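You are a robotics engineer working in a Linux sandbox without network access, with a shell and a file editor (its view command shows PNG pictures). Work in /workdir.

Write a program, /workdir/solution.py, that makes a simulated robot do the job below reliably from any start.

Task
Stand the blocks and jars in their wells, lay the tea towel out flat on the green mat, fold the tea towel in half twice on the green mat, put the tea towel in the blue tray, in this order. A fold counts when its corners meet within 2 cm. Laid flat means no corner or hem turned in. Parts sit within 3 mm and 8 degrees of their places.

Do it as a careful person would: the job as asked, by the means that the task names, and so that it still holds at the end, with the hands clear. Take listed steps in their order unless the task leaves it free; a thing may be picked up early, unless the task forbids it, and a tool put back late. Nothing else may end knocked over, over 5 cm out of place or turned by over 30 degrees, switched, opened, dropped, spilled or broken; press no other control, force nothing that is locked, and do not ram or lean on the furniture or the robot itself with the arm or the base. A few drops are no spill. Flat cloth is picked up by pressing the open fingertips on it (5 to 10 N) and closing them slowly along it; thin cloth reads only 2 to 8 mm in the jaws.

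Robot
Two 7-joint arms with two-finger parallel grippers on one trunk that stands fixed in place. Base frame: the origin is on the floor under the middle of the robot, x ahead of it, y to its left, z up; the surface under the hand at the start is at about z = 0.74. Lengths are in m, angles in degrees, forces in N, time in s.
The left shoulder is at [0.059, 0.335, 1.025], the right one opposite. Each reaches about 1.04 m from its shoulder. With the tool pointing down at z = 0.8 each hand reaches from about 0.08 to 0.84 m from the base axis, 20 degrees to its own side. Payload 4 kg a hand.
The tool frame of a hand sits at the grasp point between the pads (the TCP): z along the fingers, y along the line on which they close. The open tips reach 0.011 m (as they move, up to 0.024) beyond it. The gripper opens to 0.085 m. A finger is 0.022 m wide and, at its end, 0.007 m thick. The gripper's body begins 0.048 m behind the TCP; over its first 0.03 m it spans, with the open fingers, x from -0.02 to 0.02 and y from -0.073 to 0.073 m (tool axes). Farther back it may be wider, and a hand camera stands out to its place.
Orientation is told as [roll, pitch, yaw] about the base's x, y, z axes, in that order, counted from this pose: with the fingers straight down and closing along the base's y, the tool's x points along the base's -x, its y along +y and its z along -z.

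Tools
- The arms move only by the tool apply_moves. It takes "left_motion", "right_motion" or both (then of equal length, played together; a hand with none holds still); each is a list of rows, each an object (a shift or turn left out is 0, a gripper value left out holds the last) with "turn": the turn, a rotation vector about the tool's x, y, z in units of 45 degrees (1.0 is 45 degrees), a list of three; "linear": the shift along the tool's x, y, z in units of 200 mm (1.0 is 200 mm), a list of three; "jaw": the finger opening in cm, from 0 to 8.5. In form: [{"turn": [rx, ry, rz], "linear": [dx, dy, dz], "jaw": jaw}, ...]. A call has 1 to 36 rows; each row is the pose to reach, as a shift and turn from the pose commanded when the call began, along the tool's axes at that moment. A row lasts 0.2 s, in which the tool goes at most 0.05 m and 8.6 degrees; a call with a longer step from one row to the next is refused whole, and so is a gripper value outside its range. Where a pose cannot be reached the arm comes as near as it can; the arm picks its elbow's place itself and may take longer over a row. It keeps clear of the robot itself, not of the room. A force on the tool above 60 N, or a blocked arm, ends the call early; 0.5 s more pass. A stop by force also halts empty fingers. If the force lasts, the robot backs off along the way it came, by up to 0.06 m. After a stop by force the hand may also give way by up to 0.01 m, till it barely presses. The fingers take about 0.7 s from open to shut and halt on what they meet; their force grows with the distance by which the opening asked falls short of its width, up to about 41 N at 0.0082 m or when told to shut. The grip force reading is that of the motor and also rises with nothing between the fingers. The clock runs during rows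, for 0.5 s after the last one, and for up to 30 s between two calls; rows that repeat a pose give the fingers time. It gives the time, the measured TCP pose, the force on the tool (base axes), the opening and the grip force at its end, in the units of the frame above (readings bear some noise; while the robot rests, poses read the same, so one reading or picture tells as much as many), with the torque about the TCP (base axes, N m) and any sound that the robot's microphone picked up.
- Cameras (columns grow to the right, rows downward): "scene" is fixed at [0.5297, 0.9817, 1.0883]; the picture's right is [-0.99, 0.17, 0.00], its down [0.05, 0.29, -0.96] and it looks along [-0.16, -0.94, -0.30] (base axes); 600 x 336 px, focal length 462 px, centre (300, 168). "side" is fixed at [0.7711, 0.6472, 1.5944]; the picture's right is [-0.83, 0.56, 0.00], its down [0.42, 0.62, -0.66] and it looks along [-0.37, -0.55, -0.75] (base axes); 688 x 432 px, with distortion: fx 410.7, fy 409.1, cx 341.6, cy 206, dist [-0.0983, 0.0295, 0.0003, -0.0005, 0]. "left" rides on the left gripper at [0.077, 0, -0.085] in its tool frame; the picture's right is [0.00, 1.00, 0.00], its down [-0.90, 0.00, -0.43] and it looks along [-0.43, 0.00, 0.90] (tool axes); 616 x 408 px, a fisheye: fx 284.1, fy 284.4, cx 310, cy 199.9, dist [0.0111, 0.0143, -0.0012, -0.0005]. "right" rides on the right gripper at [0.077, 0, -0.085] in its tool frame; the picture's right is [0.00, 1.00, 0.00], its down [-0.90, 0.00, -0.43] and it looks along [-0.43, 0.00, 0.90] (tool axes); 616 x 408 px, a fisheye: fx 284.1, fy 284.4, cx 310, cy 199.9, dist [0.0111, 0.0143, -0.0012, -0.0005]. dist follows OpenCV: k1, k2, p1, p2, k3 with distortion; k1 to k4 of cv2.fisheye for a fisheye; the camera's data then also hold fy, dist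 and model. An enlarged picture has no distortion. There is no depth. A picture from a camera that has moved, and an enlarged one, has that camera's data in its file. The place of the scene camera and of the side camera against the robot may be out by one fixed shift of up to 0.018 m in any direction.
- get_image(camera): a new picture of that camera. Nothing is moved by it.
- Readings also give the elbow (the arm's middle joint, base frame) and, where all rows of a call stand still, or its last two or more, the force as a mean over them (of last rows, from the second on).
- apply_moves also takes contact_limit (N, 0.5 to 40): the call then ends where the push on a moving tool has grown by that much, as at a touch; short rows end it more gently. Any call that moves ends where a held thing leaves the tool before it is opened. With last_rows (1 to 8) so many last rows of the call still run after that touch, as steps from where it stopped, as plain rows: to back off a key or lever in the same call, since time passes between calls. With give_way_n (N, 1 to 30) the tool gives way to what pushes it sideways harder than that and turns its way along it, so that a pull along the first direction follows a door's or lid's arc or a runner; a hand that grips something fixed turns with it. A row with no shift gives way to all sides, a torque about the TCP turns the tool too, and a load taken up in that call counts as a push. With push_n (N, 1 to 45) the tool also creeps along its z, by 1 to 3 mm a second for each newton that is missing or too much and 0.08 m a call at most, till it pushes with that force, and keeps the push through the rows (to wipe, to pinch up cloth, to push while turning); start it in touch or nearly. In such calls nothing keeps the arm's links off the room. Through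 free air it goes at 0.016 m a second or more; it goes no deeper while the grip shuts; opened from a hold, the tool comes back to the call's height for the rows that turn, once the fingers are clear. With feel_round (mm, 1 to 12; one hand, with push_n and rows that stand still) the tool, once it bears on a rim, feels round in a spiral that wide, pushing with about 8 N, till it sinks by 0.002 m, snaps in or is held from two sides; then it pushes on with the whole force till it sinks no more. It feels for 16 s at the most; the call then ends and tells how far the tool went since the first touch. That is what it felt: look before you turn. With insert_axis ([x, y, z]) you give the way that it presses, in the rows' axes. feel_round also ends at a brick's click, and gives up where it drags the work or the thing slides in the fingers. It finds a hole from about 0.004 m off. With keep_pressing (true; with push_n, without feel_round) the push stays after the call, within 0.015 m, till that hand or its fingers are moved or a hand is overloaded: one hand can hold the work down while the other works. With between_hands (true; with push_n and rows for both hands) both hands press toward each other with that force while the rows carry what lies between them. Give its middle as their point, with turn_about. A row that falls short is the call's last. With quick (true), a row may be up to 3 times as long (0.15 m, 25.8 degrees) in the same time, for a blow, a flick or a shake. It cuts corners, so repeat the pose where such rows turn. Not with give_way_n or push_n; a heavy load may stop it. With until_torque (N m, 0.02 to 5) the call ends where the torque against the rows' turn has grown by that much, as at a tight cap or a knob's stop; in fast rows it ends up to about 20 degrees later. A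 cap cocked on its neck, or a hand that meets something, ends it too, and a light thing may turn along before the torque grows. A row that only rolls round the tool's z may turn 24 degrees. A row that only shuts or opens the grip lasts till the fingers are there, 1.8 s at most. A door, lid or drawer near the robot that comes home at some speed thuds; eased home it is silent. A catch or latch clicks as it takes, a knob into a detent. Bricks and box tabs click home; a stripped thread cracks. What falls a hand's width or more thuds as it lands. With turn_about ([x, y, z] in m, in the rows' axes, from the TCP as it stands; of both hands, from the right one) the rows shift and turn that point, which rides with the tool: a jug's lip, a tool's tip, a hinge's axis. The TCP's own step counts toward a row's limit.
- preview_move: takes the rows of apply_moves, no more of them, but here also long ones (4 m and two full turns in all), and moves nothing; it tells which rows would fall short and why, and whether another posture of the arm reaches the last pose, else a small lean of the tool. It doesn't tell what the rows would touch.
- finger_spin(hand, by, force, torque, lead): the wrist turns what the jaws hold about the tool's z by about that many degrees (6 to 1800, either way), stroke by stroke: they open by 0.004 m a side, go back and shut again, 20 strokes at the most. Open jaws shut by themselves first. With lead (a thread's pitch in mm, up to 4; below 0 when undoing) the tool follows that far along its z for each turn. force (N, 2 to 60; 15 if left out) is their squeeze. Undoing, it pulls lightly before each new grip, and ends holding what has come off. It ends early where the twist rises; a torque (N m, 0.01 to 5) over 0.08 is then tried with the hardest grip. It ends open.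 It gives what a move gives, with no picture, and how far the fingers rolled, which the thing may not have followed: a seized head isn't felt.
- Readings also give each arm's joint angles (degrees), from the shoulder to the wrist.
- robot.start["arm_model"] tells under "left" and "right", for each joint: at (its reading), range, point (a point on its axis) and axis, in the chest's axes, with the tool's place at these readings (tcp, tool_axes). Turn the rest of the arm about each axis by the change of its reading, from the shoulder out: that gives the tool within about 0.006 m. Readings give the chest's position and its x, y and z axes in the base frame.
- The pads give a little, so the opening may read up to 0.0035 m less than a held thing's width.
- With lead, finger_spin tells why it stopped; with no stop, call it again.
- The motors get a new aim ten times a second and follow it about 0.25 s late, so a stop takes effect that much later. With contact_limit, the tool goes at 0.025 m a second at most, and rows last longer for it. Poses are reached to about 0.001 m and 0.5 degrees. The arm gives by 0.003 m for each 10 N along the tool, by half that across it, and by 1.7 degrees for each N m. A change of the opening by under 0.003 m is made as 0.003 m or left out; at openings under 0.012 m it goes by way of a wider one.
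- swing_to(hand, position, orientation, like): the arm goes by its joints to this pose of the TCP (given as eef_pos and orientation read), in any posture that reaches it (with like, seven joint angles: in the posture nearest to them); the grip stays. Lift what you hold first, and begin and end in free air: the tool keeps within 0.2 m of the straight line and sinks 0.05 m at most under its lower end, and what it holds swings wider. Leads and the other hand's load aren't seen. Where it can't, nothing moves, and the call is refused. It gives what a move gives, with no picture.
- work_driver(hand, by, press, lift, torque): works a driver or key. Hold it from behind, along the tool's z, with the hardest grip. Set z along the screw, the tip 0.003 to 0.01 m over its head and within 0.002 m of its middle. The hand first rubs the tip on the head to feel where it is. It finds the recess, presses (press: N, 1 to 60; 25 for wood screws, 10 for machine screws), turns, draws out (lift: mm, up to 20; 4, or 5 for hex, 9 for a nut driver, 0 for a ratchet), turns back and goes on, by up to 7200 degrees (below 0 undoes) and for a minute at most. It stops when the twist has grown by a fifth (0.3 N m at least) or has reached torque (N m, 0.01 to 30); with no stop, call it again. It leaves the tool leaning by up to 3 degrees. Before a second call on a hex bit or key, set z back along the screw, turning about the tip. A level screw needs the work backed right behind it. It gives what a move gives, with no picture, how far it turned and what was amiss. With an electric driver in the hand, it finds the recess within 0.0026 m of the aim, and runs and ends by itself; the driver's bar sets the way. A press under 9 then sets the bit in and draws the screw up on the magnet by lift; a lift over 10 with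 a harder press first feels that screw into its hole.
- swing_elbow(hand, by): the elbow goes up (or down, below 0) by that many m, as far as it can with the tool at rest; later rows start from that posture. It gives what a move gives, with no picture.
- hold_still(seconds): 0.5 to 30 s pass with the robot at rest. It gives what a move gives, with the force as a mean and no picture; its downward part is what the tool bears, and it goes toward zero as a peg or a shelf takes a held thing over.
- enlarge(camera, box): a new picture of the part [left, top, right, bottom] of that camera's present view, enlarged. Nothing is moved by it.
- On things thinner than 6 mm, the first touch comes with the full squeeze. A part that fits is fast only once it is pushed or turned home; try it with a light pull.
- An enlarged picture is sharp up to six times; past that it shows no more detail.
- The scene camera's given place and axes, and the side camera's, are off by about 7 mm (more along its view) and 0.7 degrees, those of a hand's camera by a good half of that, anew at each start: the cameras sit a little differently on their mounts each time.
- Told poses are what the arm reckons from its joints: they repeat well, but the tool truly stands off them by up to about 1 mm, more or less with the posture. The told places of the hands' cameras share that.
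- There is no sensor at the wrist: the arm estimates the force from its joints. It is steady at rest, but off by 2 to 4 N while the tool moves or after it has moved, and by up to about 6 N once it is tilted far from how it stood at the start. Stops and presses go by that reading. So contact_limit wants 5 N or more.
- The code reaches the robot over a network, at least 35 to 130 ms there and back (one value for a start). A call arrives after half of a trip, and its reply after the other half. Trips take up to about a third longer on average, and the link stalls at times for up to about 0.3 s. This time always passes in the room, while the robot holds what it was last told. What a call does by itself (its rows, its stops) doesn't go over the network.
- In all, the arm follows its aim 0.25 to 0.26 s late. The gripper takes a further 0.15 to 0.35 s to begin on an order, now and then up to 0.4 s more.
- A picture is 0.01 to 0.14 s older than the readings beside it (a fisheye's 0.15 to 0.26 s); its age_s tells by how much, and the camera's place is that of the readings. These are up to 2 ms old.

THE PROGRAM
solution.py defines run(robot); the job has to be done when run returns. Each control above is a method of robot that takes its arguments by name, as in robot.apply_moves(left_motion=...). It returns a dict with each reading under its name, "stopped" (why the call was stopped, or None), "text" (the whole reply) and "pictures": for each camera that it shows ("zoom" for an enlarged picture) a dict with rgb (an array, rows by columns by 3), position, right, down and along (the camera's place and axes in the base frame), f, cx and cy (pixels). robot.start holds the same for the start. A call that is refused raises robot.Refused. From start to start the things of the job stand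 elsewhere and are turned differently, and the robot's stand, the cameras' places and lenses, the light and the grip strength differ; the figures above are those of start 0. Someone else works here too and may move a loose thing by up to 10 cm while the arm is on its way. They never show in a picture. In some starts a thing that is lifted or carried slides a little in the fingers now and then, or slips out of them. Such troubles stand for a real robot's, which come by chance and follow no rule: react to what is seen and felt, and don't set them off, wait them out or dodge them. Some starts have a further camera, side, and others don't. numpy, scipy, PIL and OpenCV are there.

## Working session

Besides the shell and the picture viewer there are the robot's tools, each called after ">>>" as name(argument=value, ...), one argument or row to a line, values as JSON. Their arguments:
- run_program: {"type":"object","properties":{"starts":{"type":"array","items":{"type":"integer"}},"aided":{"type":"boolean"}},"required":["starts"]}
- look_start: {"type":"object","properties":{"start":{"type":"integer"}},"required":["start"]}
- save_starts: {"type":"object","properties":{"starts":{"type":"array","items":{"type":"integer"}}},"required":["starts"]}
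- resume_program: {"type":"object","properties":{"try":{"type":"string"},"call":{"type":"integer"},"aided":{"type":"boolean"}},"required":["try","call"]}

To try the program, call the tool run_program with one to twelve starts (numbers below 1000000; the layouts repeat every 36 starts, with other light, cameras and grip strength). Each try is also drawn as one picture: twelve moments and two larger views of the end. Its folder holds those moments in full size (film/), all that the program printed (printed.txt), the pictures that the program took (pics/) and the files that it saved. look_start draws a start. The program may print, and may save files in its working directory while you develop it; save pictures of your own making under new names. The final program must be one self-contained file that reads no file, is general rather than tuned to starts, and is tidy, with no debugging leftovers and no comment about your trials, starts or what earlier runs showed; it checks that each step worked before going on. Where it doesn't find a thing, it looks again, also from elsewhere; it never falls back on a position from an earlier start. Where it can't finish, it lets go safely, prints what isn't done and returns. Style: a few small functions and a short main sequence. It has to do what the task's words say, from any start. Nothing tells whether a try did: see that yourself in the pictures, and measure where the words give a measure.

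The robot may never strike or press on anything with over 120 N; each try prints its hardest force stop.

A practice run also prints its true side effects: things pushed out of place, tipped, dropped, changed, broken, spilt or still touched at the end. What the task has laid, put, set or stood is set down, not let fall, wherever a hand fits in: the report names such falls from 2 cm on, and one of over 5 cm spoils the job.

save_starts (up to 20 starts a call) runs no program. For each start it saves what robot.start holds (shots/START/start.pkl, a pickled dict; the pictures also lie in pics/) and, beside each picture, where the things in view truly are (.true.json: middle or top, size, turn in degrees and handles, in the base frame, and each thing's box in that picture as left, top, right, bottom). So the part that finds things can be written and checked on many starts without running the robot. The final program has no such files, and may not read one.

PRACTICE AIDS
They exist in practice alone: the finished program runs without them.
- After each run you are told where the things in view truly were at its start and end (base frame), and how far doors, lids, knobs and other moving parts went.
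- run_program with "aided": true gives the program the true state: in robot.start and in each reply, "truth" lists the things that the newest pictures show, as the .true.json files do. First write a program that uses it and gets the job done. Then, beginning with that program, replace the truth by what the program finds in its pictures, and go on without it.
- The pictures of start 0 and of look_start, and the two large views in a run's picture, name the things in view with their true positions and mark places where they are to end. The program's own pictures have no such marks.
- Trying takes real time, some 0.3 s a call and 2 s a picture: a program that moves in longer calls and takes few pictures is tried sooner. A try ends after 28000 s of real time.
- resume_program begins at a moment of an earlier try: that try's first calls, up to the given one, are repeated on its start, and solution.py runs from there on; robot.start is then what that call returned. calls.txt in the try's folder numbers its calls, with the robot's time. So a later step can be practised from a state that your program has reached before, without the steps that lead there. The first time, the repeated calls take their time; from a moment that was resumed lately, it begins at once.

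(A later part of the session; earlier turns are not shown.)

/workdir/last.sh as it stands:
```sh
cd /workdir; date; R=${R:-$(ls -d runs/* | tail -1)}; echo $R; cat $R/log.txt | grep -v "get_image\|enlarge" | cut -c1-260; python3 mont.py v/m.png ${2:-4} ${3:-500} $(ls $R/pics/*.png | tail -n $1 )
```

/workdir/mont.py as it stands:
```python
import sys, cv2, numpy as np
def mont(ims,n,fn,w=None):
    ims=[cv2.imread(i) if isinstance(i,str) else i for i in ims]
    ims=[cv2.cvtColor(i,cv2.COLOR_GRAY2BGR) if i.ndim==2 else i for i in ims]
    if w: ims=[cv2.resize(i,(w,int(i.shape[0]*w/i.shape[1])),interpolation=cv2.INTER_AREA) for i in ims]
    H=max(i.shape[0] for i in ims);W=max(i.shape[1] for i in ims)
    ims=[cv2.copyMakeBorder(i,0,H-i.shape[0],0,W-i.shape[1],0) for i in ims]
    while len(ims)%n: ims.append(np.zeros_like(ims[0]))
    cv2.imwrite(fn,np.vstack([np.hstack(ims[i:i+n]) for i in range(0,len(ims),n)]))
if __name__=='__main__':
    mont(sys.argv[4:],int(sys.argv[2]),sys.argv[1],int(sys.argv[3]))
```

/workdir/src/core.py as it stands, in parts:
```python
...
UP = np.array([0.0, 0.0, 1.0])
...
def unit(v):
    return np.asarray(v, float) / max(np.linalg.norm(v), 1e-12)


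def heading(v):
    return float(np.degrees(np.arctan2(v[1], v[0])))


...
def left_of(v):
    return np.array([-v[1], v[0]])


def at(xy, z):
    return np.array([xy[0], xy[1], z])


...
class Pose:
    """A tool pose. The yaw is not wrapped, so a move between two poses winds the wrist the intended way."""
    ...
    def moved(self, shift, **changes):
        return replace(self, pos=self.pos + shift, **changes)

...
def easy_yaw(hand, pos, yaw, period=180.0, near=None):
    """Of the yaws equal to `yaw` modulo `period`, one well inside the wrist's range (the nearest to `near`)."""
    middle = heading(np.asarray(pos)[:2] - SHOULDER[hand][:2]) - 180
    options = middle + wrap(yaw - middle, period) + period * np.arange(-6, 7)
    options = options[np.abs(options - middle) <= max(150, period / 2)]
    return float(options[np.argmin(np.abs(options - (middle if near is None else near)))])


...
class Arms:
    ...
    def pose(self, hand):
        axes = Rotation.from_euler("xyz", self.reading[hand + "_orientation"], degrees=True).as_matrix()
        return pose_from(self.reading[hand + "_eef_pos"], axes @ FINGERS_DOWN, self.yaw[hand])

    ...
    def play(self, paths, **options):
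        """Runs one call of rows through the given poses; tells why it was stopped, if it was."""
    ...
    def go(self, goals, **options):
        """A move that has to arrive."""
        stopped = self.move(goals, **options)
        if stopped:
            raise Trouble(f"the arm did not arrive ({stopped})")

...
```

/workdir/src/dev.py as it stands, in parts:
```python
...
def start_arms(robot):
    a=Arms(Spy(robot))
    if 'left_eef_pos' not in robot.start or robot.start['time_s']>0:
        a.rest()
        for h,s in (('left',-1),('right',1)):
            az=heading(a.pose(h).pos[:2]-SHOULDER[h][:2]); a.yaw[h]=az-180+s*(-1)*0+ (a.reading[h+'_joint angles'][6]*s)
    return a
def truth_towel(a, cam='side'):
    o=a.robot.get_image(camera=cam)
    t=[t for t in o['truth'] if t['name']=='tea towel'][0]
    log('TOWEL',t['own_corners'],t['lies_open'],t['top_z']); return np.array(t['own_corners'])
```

```bash
cd /workdir; bash last.sh 12
```

```text
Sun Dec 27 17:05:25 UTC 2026
runs/011_start0
# 1 hold_still 3s 136.9   
# 2 mv 6s 139.1 l [0.6406 0.2702 1.0054] [0.2 -0.4 -179.9] F[0.1 0.2 -0.3] w0.0025 g13 | r [0.366 0.2701 1.0055] [-3.6 2.2 -179.9] F[-1.1 1.0 0.0] w0.0020 g34  
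TOWEL [[0.358, 0.223, 0.774], [0.355, 0.288, 0.772], [0.64, 0.251, 0.756], [0.654, 0.258, 0.79]] 0.1 0.996
# 5 mv 17s 143.6 l [0.6411 -0.039 0.7679] [-0.1 0.4 -180.0] F[0.1 0.8 0.7] w0.0025 g13 | r [0.3637 -0.0404 0.7699] [0.0 -0.3 -180.0] F[-0.8 1.8 1.8] w0.0020 g35  
TOWEL [[0.343, 0.164, 0.741], [0.327, 0.165, 0.752], [0.637, 0.188, 0.742], [0.655, 0.15, 0.741]] 0.52 0.761
# 7 mv 4s 145.2 l [0.6411 -0.0395 0.7675] [-0.1 0.4 -180.0] F[0.7 0.7 0.2] w0.0305 g0 | r [0.3638 -0.0402 0.7699] [0.0 -0.3 -180.0] F[-0.8 1.7 1.2] w0.0300 g0  
# 8 mv 2s 147.2 l [0.6415 -0.0388 0.8674] [-0.1 0.4 -179.9] F[-0.6 -0.3 0.8] w0.0305 g0 | r [0.3634 -0.0403 0.8692] [0.0 -0.3 -180.0] F[-1.5 1.1 1.1] w0.0300 g0  
# 9 mv 3s 151.2 l [0.385 0.4198 1.0015] [-0.1 0.0 179.8] F[-0.4 -1.2 0.8] w0.0305 g0  
# 10 mv 2s 153.9 l [0.3826 0.4204 1.0003] [-0.1 0.0 179.9] F[1.0 -2.2 0.1] w0.0305 g0 | r [0.5031 0.0702 1.029] [0.1 -0.2 -179.9] F[-0.8 0.2 0.9] w0.0848 g0  
TOWEL [[0.343, 0.164, 0.741], [0.327, 0.165, 0.752], [0.637, 0.187, 0.742], [0.655, 0.15, 0.741]] 0.53 0.757
# 13 mv 2s 157.1 l [0.3821 0.4204 1.0004] [-0.1 -0.1 -89.9] F[-0.4 -0.2 -0.1] w0.0305 g0 | r [0.5033 -0.0296 0.9504] [0.2 0.0 89.9] F[-1.3 1.2 1.4] w0.0848 g0  
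# 14 mv 4s 160.5 l [0.4908 0.1492 0.769] [0.1 -0.1 -89.4] F[-0.4 0.1 1.9] w0.0605 g0 | r [0.4936 -0.0391 0.7704] [-0.3 0.2 90.5] F[-1.6 2.3 0.7] w0.0600 g0  
# 15 mv 4s 162.3 l [0.4911 0.1482 0.7628] [0.1 -0.1 -89.4] F[0.0 1.3 1.7] w0.0605 g0 | r [0.4931 -0.0379 0.7617] [0.2 0.0 91.0] F[-1.5 1.0 2.3] w0.0600 g0  
# 16 mv 36s 170.5 l [0.4898 0.1469 0.7663] [-0.3 0.3 -89.1] F[-1.0 -0.8 7.0] w0.0035 g40 | r [0.4942 -0.0365 0.7664] [-0.1 -0.5 91.1] F[-2.0 -0.7 7.9] w0.0035 g12  
# 19 mv 14s 174.0 l [0.6341 0.1624 0.9282] [0.0 -0.3 -90.5] F[0.8 -0.8 1.4] w0.0035 g40 | r [0.6333 -0.023 0.9243] [0.5 0.3 89.5] F[-1.2 1.9 0.7] w0.0032 g11  
TOWEL [[0.63, 0.185, 0.78], [0.595, 0.19, 0.778], [0.639, 0.212, 0.804], [0.629, 0.157, 0.745]] 0.1 0.934
# 22 mv 16s 177.4 l [0.4141 0.1631 0.7729] [0.7 0.0 -90.4] F[2.8 0.1 7.3] w0.0035 g41 | r [0.4136 -0.0231 0.7701] [-0.3 0.0 89.9] F[-0.7 0.6 1.8] w0.0032 g11  
TOWEL [[0.533, 0.185, 0.746], [0.532, 0.199, 0.741], [0.516, 0.211, 0.742], [0.571, 0.155, 0.741]] 0.25 0.779
# 24 mv 8s 179.2 l [0.4123 0.1635 0.7694] [0.2 0.2 -90.0] F[0.0 -0.3 0.9] w0.0295 g0 | r [0.4132 -0.0231 0.7691] [-0.2 0.0 89.9] F[-1.9 0.1 1.6] w0.0305 g0  
# 25 mv 4s 180.6 l [0.4125 0.1633 0.8697] [0.3 0.2 -90.0] F[-1.3 -0.2 -0.2] w0.0295 g0 | r [0.4134 -0.023 0.8693] [-0.3 -0.1 89.9] F[-1.3 0.1 -0.5] w0.0305 g0  
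# 26 mv 2s 182.6 l [0.3842 0.4208 0.9996] [0.1 0.0 -90.1] F[0.3 -0.2 -0.6] w0.0295 g0  
# 27 mv 2s 185.4 l [0.3831 0.4201 0.9997] [0.0 0.2 -90.1] F[0.9 0.6 -1.1] w0.0295 g0 | r [0.5026 0.0697 1.0297] [0.3 -0.3 -179.9] F[-1.6 0.4 -0.9] w0.0853 g0  
TOWEL [[0.533, 0.185, 0.747], [0.53, 0.2, 0.741], [0.517, 0.21, 0.744], [0.572, 0.155, 0.741]] 0.28 0.775
```

View /workdir/v/m.png

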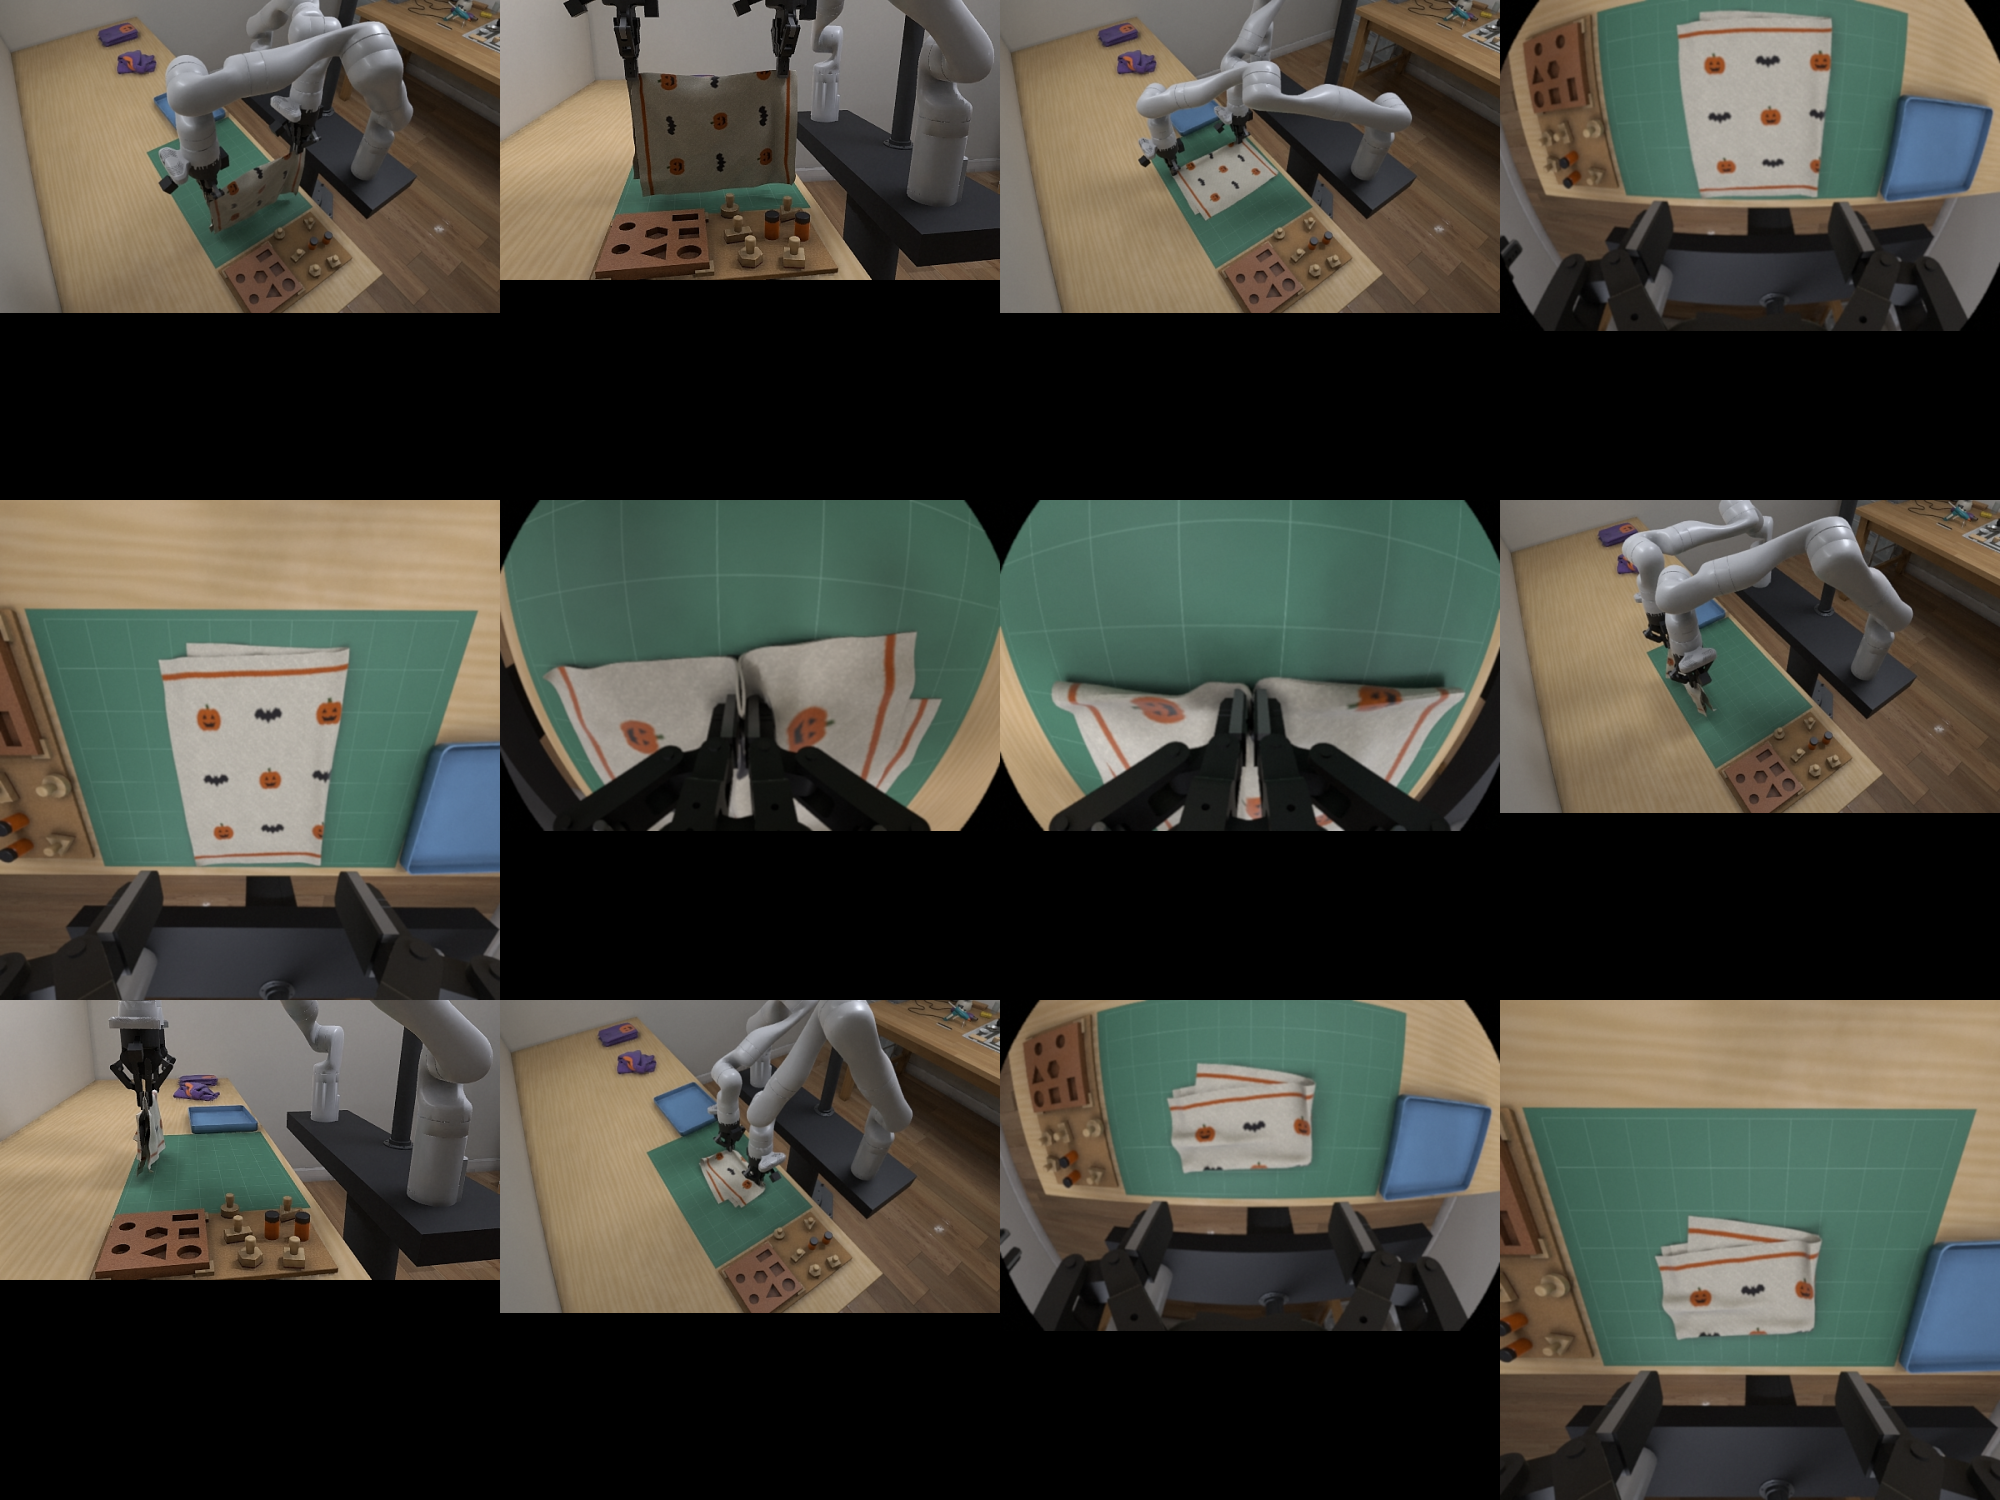

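```bash
cd /workdir; cat > src/e1.py <<'E'
def run(robot):
    a=start_arms(robot)
    c = truth_towel(a)[:,:2]; mx,my=0.503,0.07
    far,near=(c[2]+c[3])/2,(c[0]+c[1])/2
    e=unit(far-near); n=left_of(e)
    a.go({'right':replace(a.pose('right'),pos=np.array([0.38,-0.2,0.95]))})
    h='left'; w=0.05
    p=Pose(at(far-0.013*e,0.762),easy_yaw(h,far,heading(e),near=-180),jaw=w)
    a.go({h:[p.moved(UP*0.09),p.moved(UP*0.008)]}); a.go({h:p},step=0.005)
    for j in (0.05,0.04,0.03,0.02,0.01,0):
        a.play({h:[replace(a.pose(h),jaw=j)]*2},push_n=7)
        a.robot.enlarge(camera=h,box=[210,170,410,300]); truth_towel(a)
    a.go({h:a.pose(h).moved(UP*0.03)}); a.robot.enlarge(camera=h,box=[210,170,410,300])
    a.robot.get_image(camera=h); truth_towel(a)
E
cat src/core.py src/dev.py src/x.py src/e1.py > solution.py
```

```text
(no output)
```

>>> resume_program(
  try="runs/009_start0",
  call=66,
  aided=true,
)

```text
start 0: the program ran to its end; ended at 138 s after 27 calls; force stops 0; side effects: tea towel is still touched; picture: runs/012_start0/film.png
truly, at the start (base frame, m): round printing block middle [0.477, 0.361, 0.769], turned 76.0 degrees; square printing block middle [0.401, 0.518, 0.769], turned 77.0 degrees; oblong printing block middle [0.473, 0.445, 0.769], turned -82.0 degrees; three-sided printing block middle [0.382, 0.391, 0.769], turned -40.0 degrees; six-sided printing block middle [0.463, 0.507, 0.769], turned -78.0 degrees; ink jar middle [0.418, 0.445, 0.77], turned -90.0 degrees; ink jar middle [0.371, 0.456, 0.77], turned -80.0 degrees; tea towel middle [0.538, 0.082, 0.761], its own corners [[0.566, -0.049, 0.741], [0.603, 0.098, 0.741], [0.464, 0.17, 0.741], [0.493, 0.039, 0.741]], 24% lying open; green mat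 top [0.503, 0.07, 0.74], turned -90.0 degrees; linen tray top [0.437, -0.334, 0.744], turned -88.0 degrees; printing set board middle [0.513, 0.445, 0.748], turned -90.0 degrees; printing block holder middle [0.598, 0.445, 0.758], turned -90.0 degrees
truly, at the end (base frame, m): round printing block middle [0.477, 0.361, 0.769], turned 76.0 degrees; square printing block middle [0.401, 0.518, 0.769], turned 77.0 degrees; oblong printing block middle [0.473, 0.445, 0.769], turned -82.0 degrees; three-sided printing block middle [0.382, 0.391, 0.769], turned -40.0 degrees; six-sided printing block middle [0.463, 0.507, 0.769], turned -78.0 degrees; ink jar middle [0.418, 0.445, 0.77], turned -90.0 degrees; ink jar middle [0.371, 0.456, 0.77], turned -80.0 degrees; tea towel middle [0.506, 0.069, 0.744], its own corners [[0.368, -0.161, 0.75], [0.356, 0.281, 0.754], [0.665, 0.273, 0.741], [0.676, -0.115, 0.743]], 92% lying open; green mat top [0.503, 0.07, 0.74], turned -90.0 degrees; linen tray top [0.437, -0.335, 0.744], turned -88.0 degrees; blue tray middle [0.437, -0.335, 0.755], turned -88.0 degrees; printing block holder middle [0.598, 0.445, 0.758], turned -90.0 degrees; printing set board middle [0.513, 0.445, 0.748], turned -90.0 degrees
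```

```bash
cd /workdir; bash last.sh 1; R=$(ls -d runs/* | tail -1); python3 mont.py v/m.png 3 616 $(ls $R/pics/*zoom.png | tail -n 7) $(ls $R/pics/*left.png | tail -n 1)
```

```text
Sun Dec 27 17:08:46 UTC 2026
runs/012_start0
# 1 hold_still 1s 117.1   
TOWEL [[0.354, -0.165, 0.75], [0.346, 0.284, 0.753], [0.65, 0.281, 0.741], [0.658, -0.141, 0.743]] 0.96 0.754
# 3 mv 2s 120.1 r [0.381 -0.1994 0.9497] [0.0 -0.1 179.9] F[-2.2 -0.9 0.8] w0.0848 g0  
# 4 mv 4s 123.5 l [0.6427 0.0711 0.7693] [0.0 0.1 -177.7] F[0.0 -0.4 -0.5] w0.0500 g0  
# 5 mv 2s 124.7 l [0.6407 0.0696 0.7622] [0.0 0.2 -178.2] F[-0.2 0.1 1.8] w0.0500 g1  
# 6 mv 2s 125.7 l [0.6411 0.0694 0.762] [0.0 0.3 -178.2] F[-1.4 0.6 6.5] w0.0505 g1  
TOWEL [[0.354, -0.165, 0.75], [0.346, 0.284, 0.753], [0.65, 0.281, 0.741], [0.658, -0.141, 0.743]] 0.96 0.754
# 9 mv 5s 127.6 l [0.6422 0.0689 0.7639] [0.1 0.2 -178.3] F[-0.7 -0.6 6.2] w0.0380 g1  
TOWEL [[0.354, -0.165, 0.75], [0.346, 0.284, 0.753], [0.65, 0.281, 0.741], [0.661, -0.142, 0.743]] 0.97 0.754
# 12 mv 4s 129.3 l [0.6429 0.0694 0.7647] [0.1 0.4 -178.3] F[-1.4 -0.6 7.4] w0.0285 g1  
TOWEL [[0.357, -0.164, 0.75], [0.346, 0.284, 0.753], [0.651, 0.284, 0.742], [0.666, -0.137, 0.743]] 0.96 0.757
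# 15 mv 5s 131.1 l [0.643 0.0689 0.7652] [0.1 0.1 -178.3] F[-1.2 -1.0 7.7] w0.0187 g2  
TOWEL [[0.36, -0.164, 0.75], [0.347, 0.283, 0.754], [0.654, 0.283, 0.742], [0.669, -0.132, 0.743]] 0.96 0.757
# 18 mv 8s 133.7 l [0.6429 0.0686 0.7653] [-0.2 0.2 -178.3] F[-0.4 -1.0 7.3] w0.0125 g10  
TOWEL [[0.364, -0.164, 0.75], [0.349, 0.283, 0.754], [0.658, 0.279, 0.742], [0.671, -0.126, 0.743]] 0.95 0.757
# 21 mv 3s 135.6 l [0.6427 0.0686 0.7652] [0.1 0.3 -178.3] F[0.2 -1.2 6.3] w0.0027 g16  
TOWEL [[0.367, -0.162, 0.75], [0.352, 0.281, 0.754], [0.661, 0.276, 0.741], [0.673, -0.121, 0.743]] 0.93 0.757
# 24 mv 4s 137.5 l [0.6398 0.0695 0.7898] [-0.1 0.0 -178.3] F[-0.2 0.1 -0.1] w0.0027 g17  
TOWEL [[0.368, -0.161, 0.75], [0.356, 0.281, 0.754], [0.665, 0.273, 0.741], [0.676, -0.115, 0.743]] 0.92 0.782
```

View /workdir/v/m.png

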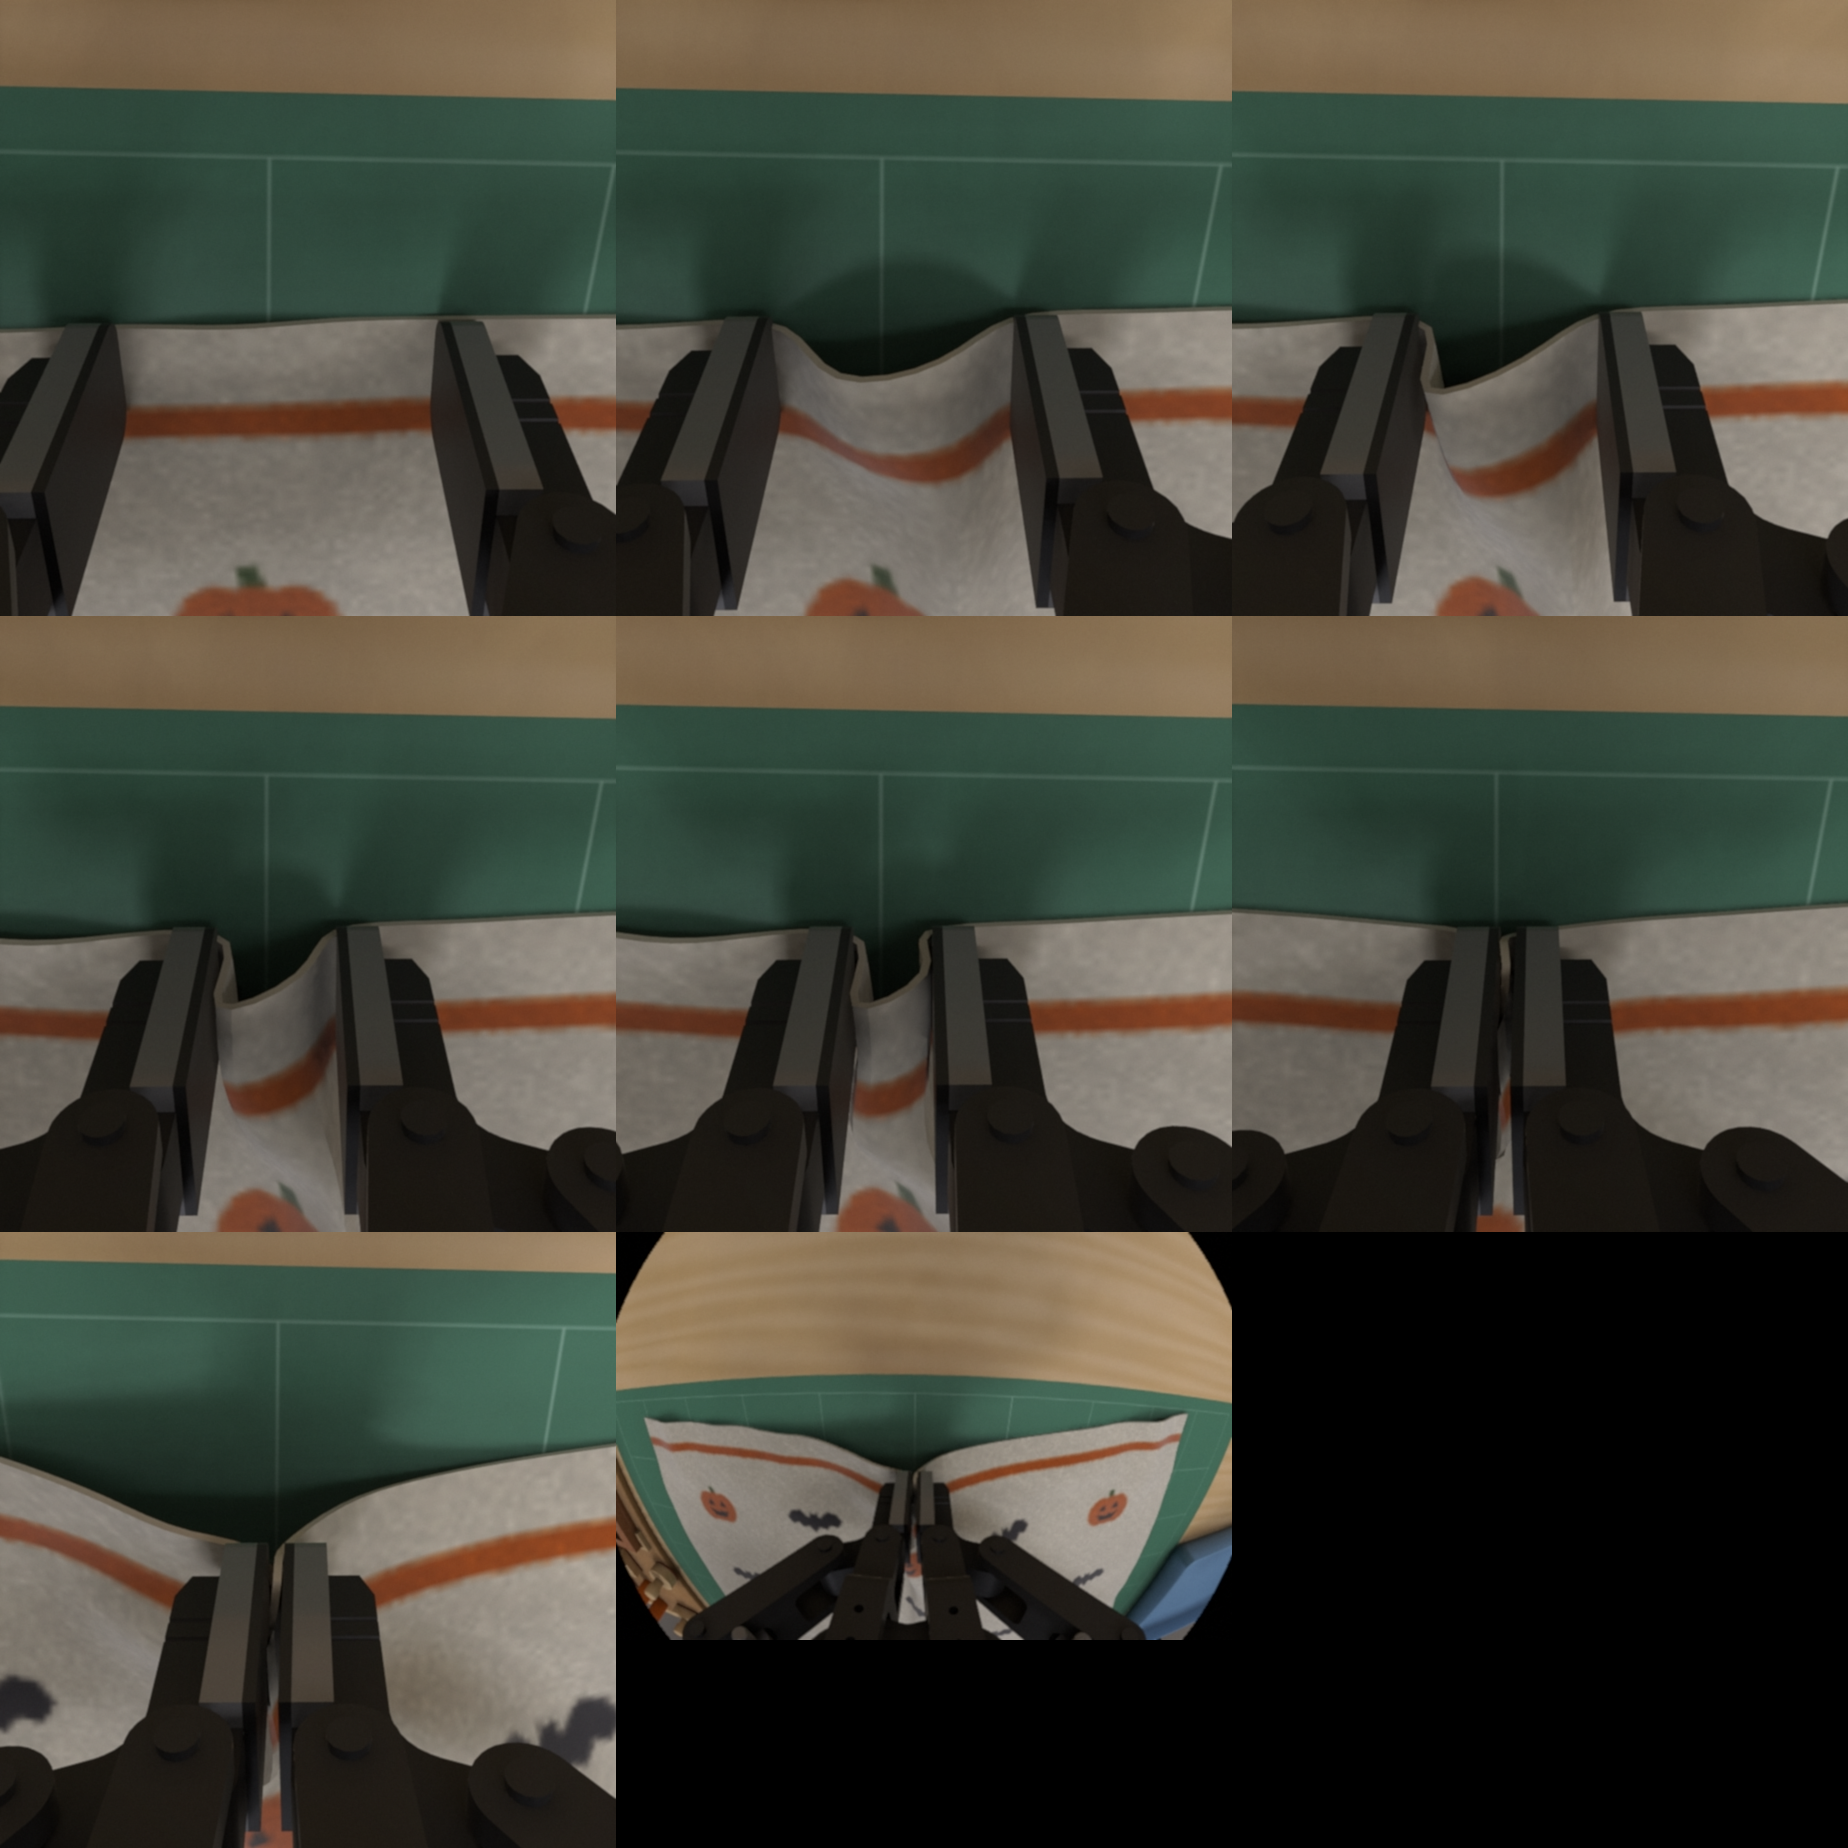

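```bash
cd /workdir; ls; ls runs; cat src/core.py; cat src/dev.py
```

```text
last.sh
mont.py
pics
runs
shots
solution.py
src
start0
v
003_start0
004_start0
005_start0
005_start3
005_start5
005_start9
006_start0
006_start13
006_start18
007_start0
008_start0
009_start0
010_start0
011_start0
012_start0
"""Seat the printing blocks and ink jars, then flatten the tea towel, fold it twice and put it in the tray."""
from dataclasses import dataclass, field, replace

import cv2
import numpy as np
from scipy import ndimage
from scipy.optimize import least_squares
from scipy.spatial.transform import Rotation

HANDS = ("left", "right")
SHOULDER = {"left": np.array([0.06, 0.33, 1.025]), "right": np.array([0.06, -0.33, 1.025])}
UPPER_ARM, FOREARM, HAND_LENGTH = 0.4208, 0.3143, 0.3095
FINGERS_DOWN = np.diag([-1.0, 1.0, -1.0])
UP = np.array([0.0, 0.0, 1.0])
TABLE_Z = 0.74
WIDE = 0.085


class Trouble(Exception):
    """A step did not work out."""


# ---------------------------------------------------------------- geometry

def unit(v):
    return np.asarray(v, float) / max(np.linalg.norm(v), 1e-12)


def heading(v):
    return float(np.degrees(np.arctan2(v[1], v[0])))


def direction(degrees):
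    return np.array([np.cos(np.radians(degrees)), np.sin(np.radians(degrees))])


def left_of(v):
    return np.array([-v[1], v[0]])


def at(xy, z):
    return np.array([xy[0], xy[1], z])


def wrap(angle, period=360.0):
    return (angle + period / 2) % period - period / 2


def turn(rotation_vector):
    return Rotation.from_rotvec(rotation_vector).as_matrix()


def about_z(degrees):
    return turn(UP * np.radians(degrees))


def leaning(lean):
    """The turn that swings the downward direction toward `lean` (x, y), by its length in degrees."""
    return turn(np.radians([lean[1], -lean[0], 0.0]))


def lean_of(downward):
    return unit(downward[:2]) * np.degrees(np.arccos(np.clip(-unit(downward)[2], -1, 1)))


# ---------------------------------------------------------------- the arms

@dataclass
class Pose:
    """A tool pose. The yaw is not wrapped, so a move between two poses winds the wrist the intended way."""
    pos: np.ndarray
    yaw: float
    lean: np.ndarray = field(default_factory=lambda: np.zeros(2))
    jaw: float = None

    @property
    def axes(self):
        return leaning(self.lean) @ about_z(self.yaw) @ FINGERS_DOWN

    def moved(self, shift, **changes):
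        return replace(self, pos=self.pos + shift, **changes)

    def toward(self, other, share):
        return Pose(self.pos + (other.pos - self.pos) * share, self.yaw + (other.yaw - self.yaw) * share,
                    self.lean + (other.lean - self.lean) * share, other.jaw)


def pose_from(pos, axes, near_yaw):
    lean = lean_of(axes[:, 2])
    yaw = heading((leaning(lean).T @ axes @ FINGERS_DOWN)[:, 0])
    return Pose(np.array(pos, float), near_yaw + wrap(yaw - near_yaw), lean)


def easy_yaw(hand, pos, yaw, period=180.0, near=None):
    """Of the yaws equal to `yaw` modulo `period`, one well inside the wrist's range (the nearest to `near`)."""
    middle = heading(np.asarray(pos)[:2] - SHOULDER[hand][:2]) - 180
    options = middle + wrap(yaw - middle, period) + period * np.arange(-6, 7)
    options = options[np.abs(options - middle) <= max(150, period / 2)]
    return float(options[np.argmin(np.abs(options - (middle if near is None else near)))])


def arm_margin(hand, pose):
    """How far, roughly in degrees, the elbow and wrist stay from their stops; below 0 the pose is out of reach."""
    to_wrist = pose.pos - HAND_LENGTH * pose.axes[:, 2] - SHOULDER[hand]
    span = np.linalg.norm(to_wrist)
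    along = np.clip((span ** 2 + UPPER_ARM ** 2 - FOREARM ** 2) / (2 * span), -UPPER_ARM, UPPER_ARM)
    raised = unit(UP - (UP @ unit(to_wrist)) * unit(to_wrist))
    elbow = unit(to_wrist) * along + raised * np.sqrt(UPPER_ARM ** 2 - along ** 2)
    wrist_bend = np.degrees(np.arccos(np.clip(unit(to_wrist - elbow) @ pose.axes[:, 2], -1, 1)))
    return min((0.722 - span) * 400, (span - 0.26) * 400, 112 - wrist_bend)


def reachable(hand, pose):
    """The pose, with the fingers leaning away from the shoulder as far as its reach needs."""
    outward = unit((pose.pos - SHOULDER[hand])[:2])
    options = [replace(pose, lean=pose.lean + outward * extra) for extra in range(0, 62, 2)]
    return next((p for p in options if arm_margin(hand, p) >= 0), pose)


class Arms:
    """The robot with its latest readings, driven by poses in the base frame."""

    def __init__(self, robot):
        self.robot = robot
        self.reading = robot.start
        self.yaw = {hand: 0.0 for hand in HANDS}

    def pose(self, hand):
        axes = Rotation.from_euler("xyz", self.reading[hand + "_orientation"], degrees=True).as_matrix()
        return pose_from(self.reading[hand + "_eef_pos"], axes @ FINGERS_DOWN, self.yaw[hand])

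    def width(self, hand):
        return self.reading[hand + "_width"]

    def force(self, hand):
        return np.array(self.reading[hand + "_ft_force"])

    def rest(self, seconds=0.5):
        self.reading = self.robot.hold_still(seconds=seconds)

    def play(self, paths, **options):
        """Runs one call of rows through the given poses; tells why it was stopped, if it was."""
        motions = {}
        for hand, path in paths.items():
            start = self.pose(hand)
            motions[hand + "_motion"] = [self.row(start, pose) for pose in path]
        self.reading = self.robot.apply_moves(**motions, **options)
        for hand, path in paths.items():
            self.yaw[hand] = min(path, key=lambda pose: np.linalg.norm(pose.axes - self.pose(hand).axes)).yaw
        return self.reading["stopped"]

    @staticmethod
    def row(start, pose):
        row = {"linear": (start.axes.T @ (pose.pos - start.pos) / 0.2).tolist(),
               "turn": (Rotation.from_matrix(start.axes.T @ pose.axes).as_rotvec() / (np.pi / 4)).tolist()}
        if pose.jaw is not None:
            row["jaw"] = float(np.clip(pose.jaw, 0, WIDE) * 100)
        return row

    def move(self, goals, step=0.045, **options):
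        """Takes each hand through its poses in step with the other; tells why it was stopped, if it was."""
        legs = {hand: [self.pose(hand)] + (goal if isinstance(goal, list) else [goal]) for hand, goal in goals.items()}
        paths = {hand: [] for hand in legs}
        for i in range(1, max(map(len, legs.values()))):
            ends = {hand: (leg[min(i, len(leg)) - 1], leg[min(i, len(leg) - 1)]) for hand, leg in legs.items()}
            count = max(self.rows_between(a, b, step) for a, b in ends.values())
            for hand, (a, b) in ends.items():
                paths[hand] += [a.toward(b, (k + 1) / count) for k in range(count)]
        total = len(next(iter(paths.values())))
        size = int(np.ceil(total / np.ceil(total / 36)))
        for first in range(0, total, size):
            part = {hand: path[first:first + size] for hand, path in paths.items()}
            stopped = self.play(part, **options)
            if stopped:
                return stopped
            if any(self.rows_between(self.pose(hand), path[-1], 0.012, 4.0) > 1 for hand, path in part.items()):
                return "fell short"
        return None

    @staticmethod
    def rows_between(a, b, step, degrees=8.2):
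        angle = np.hypot(b.yaw - a.yaw, np.linalg.norm(b.lean - a.lean))
        stretch = 1 + 0.3 * np.sin(np.radians(max(np.linalg.norm(a.lean), np.linalg.norm(b.lean)) / 2))
        return max(1, int(np.ceil(np.linalg.norm(b.pos - a.pos) / step)), int(np.ceil(angle * stretch / degrees)))

    def go(self, goals, **options):
        """A move that has to arrive."""
        stopped = self.move(goals, **options)
        if stopped:
            raise Trouble(f"the arm did not arrive ({stopped})")

    def set_jaws(self, widths):
        self.play({hand: [replace(self.pose(hand), jaw=width)] * 2 for hand, width in widths.items()})

# ======== dev only
import time, pickle, os, sys
def log(*a):
    with open('log.txt','a') as f: print(*[np.round(x,4).tolist() if isinstance(x,np.ndarray) else (round(x,4) if isinstance(x,float) else x) for x in a], file=f)
class Spy:
    def __init__(s, robot): s._r=robot; s.start=robot.start; s.Refused=robot.Refused; s.n=0
    def __getattr__(s, name):
        def f(**kw):
            t=time.time(); s.n+=1
            try: out=getattr(s._r,name)(**kw)
            except s.Refused as e:
                log('#',s.n,name,'REFUSED',e); raise
            extra=[l[:150] for l in out['text'].split('\n') if 'short' in l or 'sound' in l or 'felt' in l]
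            hs=[h for h in HANDS if h+'_motion' in kw]
            st=' | '.join('%s %s %s F%s w%.4f g%.0f'%(h[0],out[h+'_eef_pos'],out[h+'_orientation'],out[h+'_ft_force'],out[h+'_width'],out[h+'_grip_force']) for h in hs).replace(', ',' ')
            log('#',s.n,name if name!='apply_moves' else 'mv','%.0fs'%(time.time()-t),out.get('time_s') or '',st,(out.get('stopped') or '')[:70],extra or '')
            s.last=out
            return out
        return f
def start_arms(robot):
    a=Arms(Spy(robot))
    if 'left_eef_pos' not in robot.start or robot.start['time_s']>0:
        a.rest()
        for h,s in (('left',-1),('right',1)):
            az=heading(a.pose(h).pos[:2]-SHOULDER[h][:2]); a.yaw[h]=az-180+s*(-1)*0+ (a.reading[h+'_joint angles'][6]*s)
    return a
def truth_towel(a, cam='side'):
    o=a.robot.get_image(camera=cam)
    t=[t for t in o['truth'] if t['name']=='tea towel'][0]
    log('TOWEL',t['own_corners'],t['lies_open'],t['top_z']); return np.array(t['own_corners'])
```

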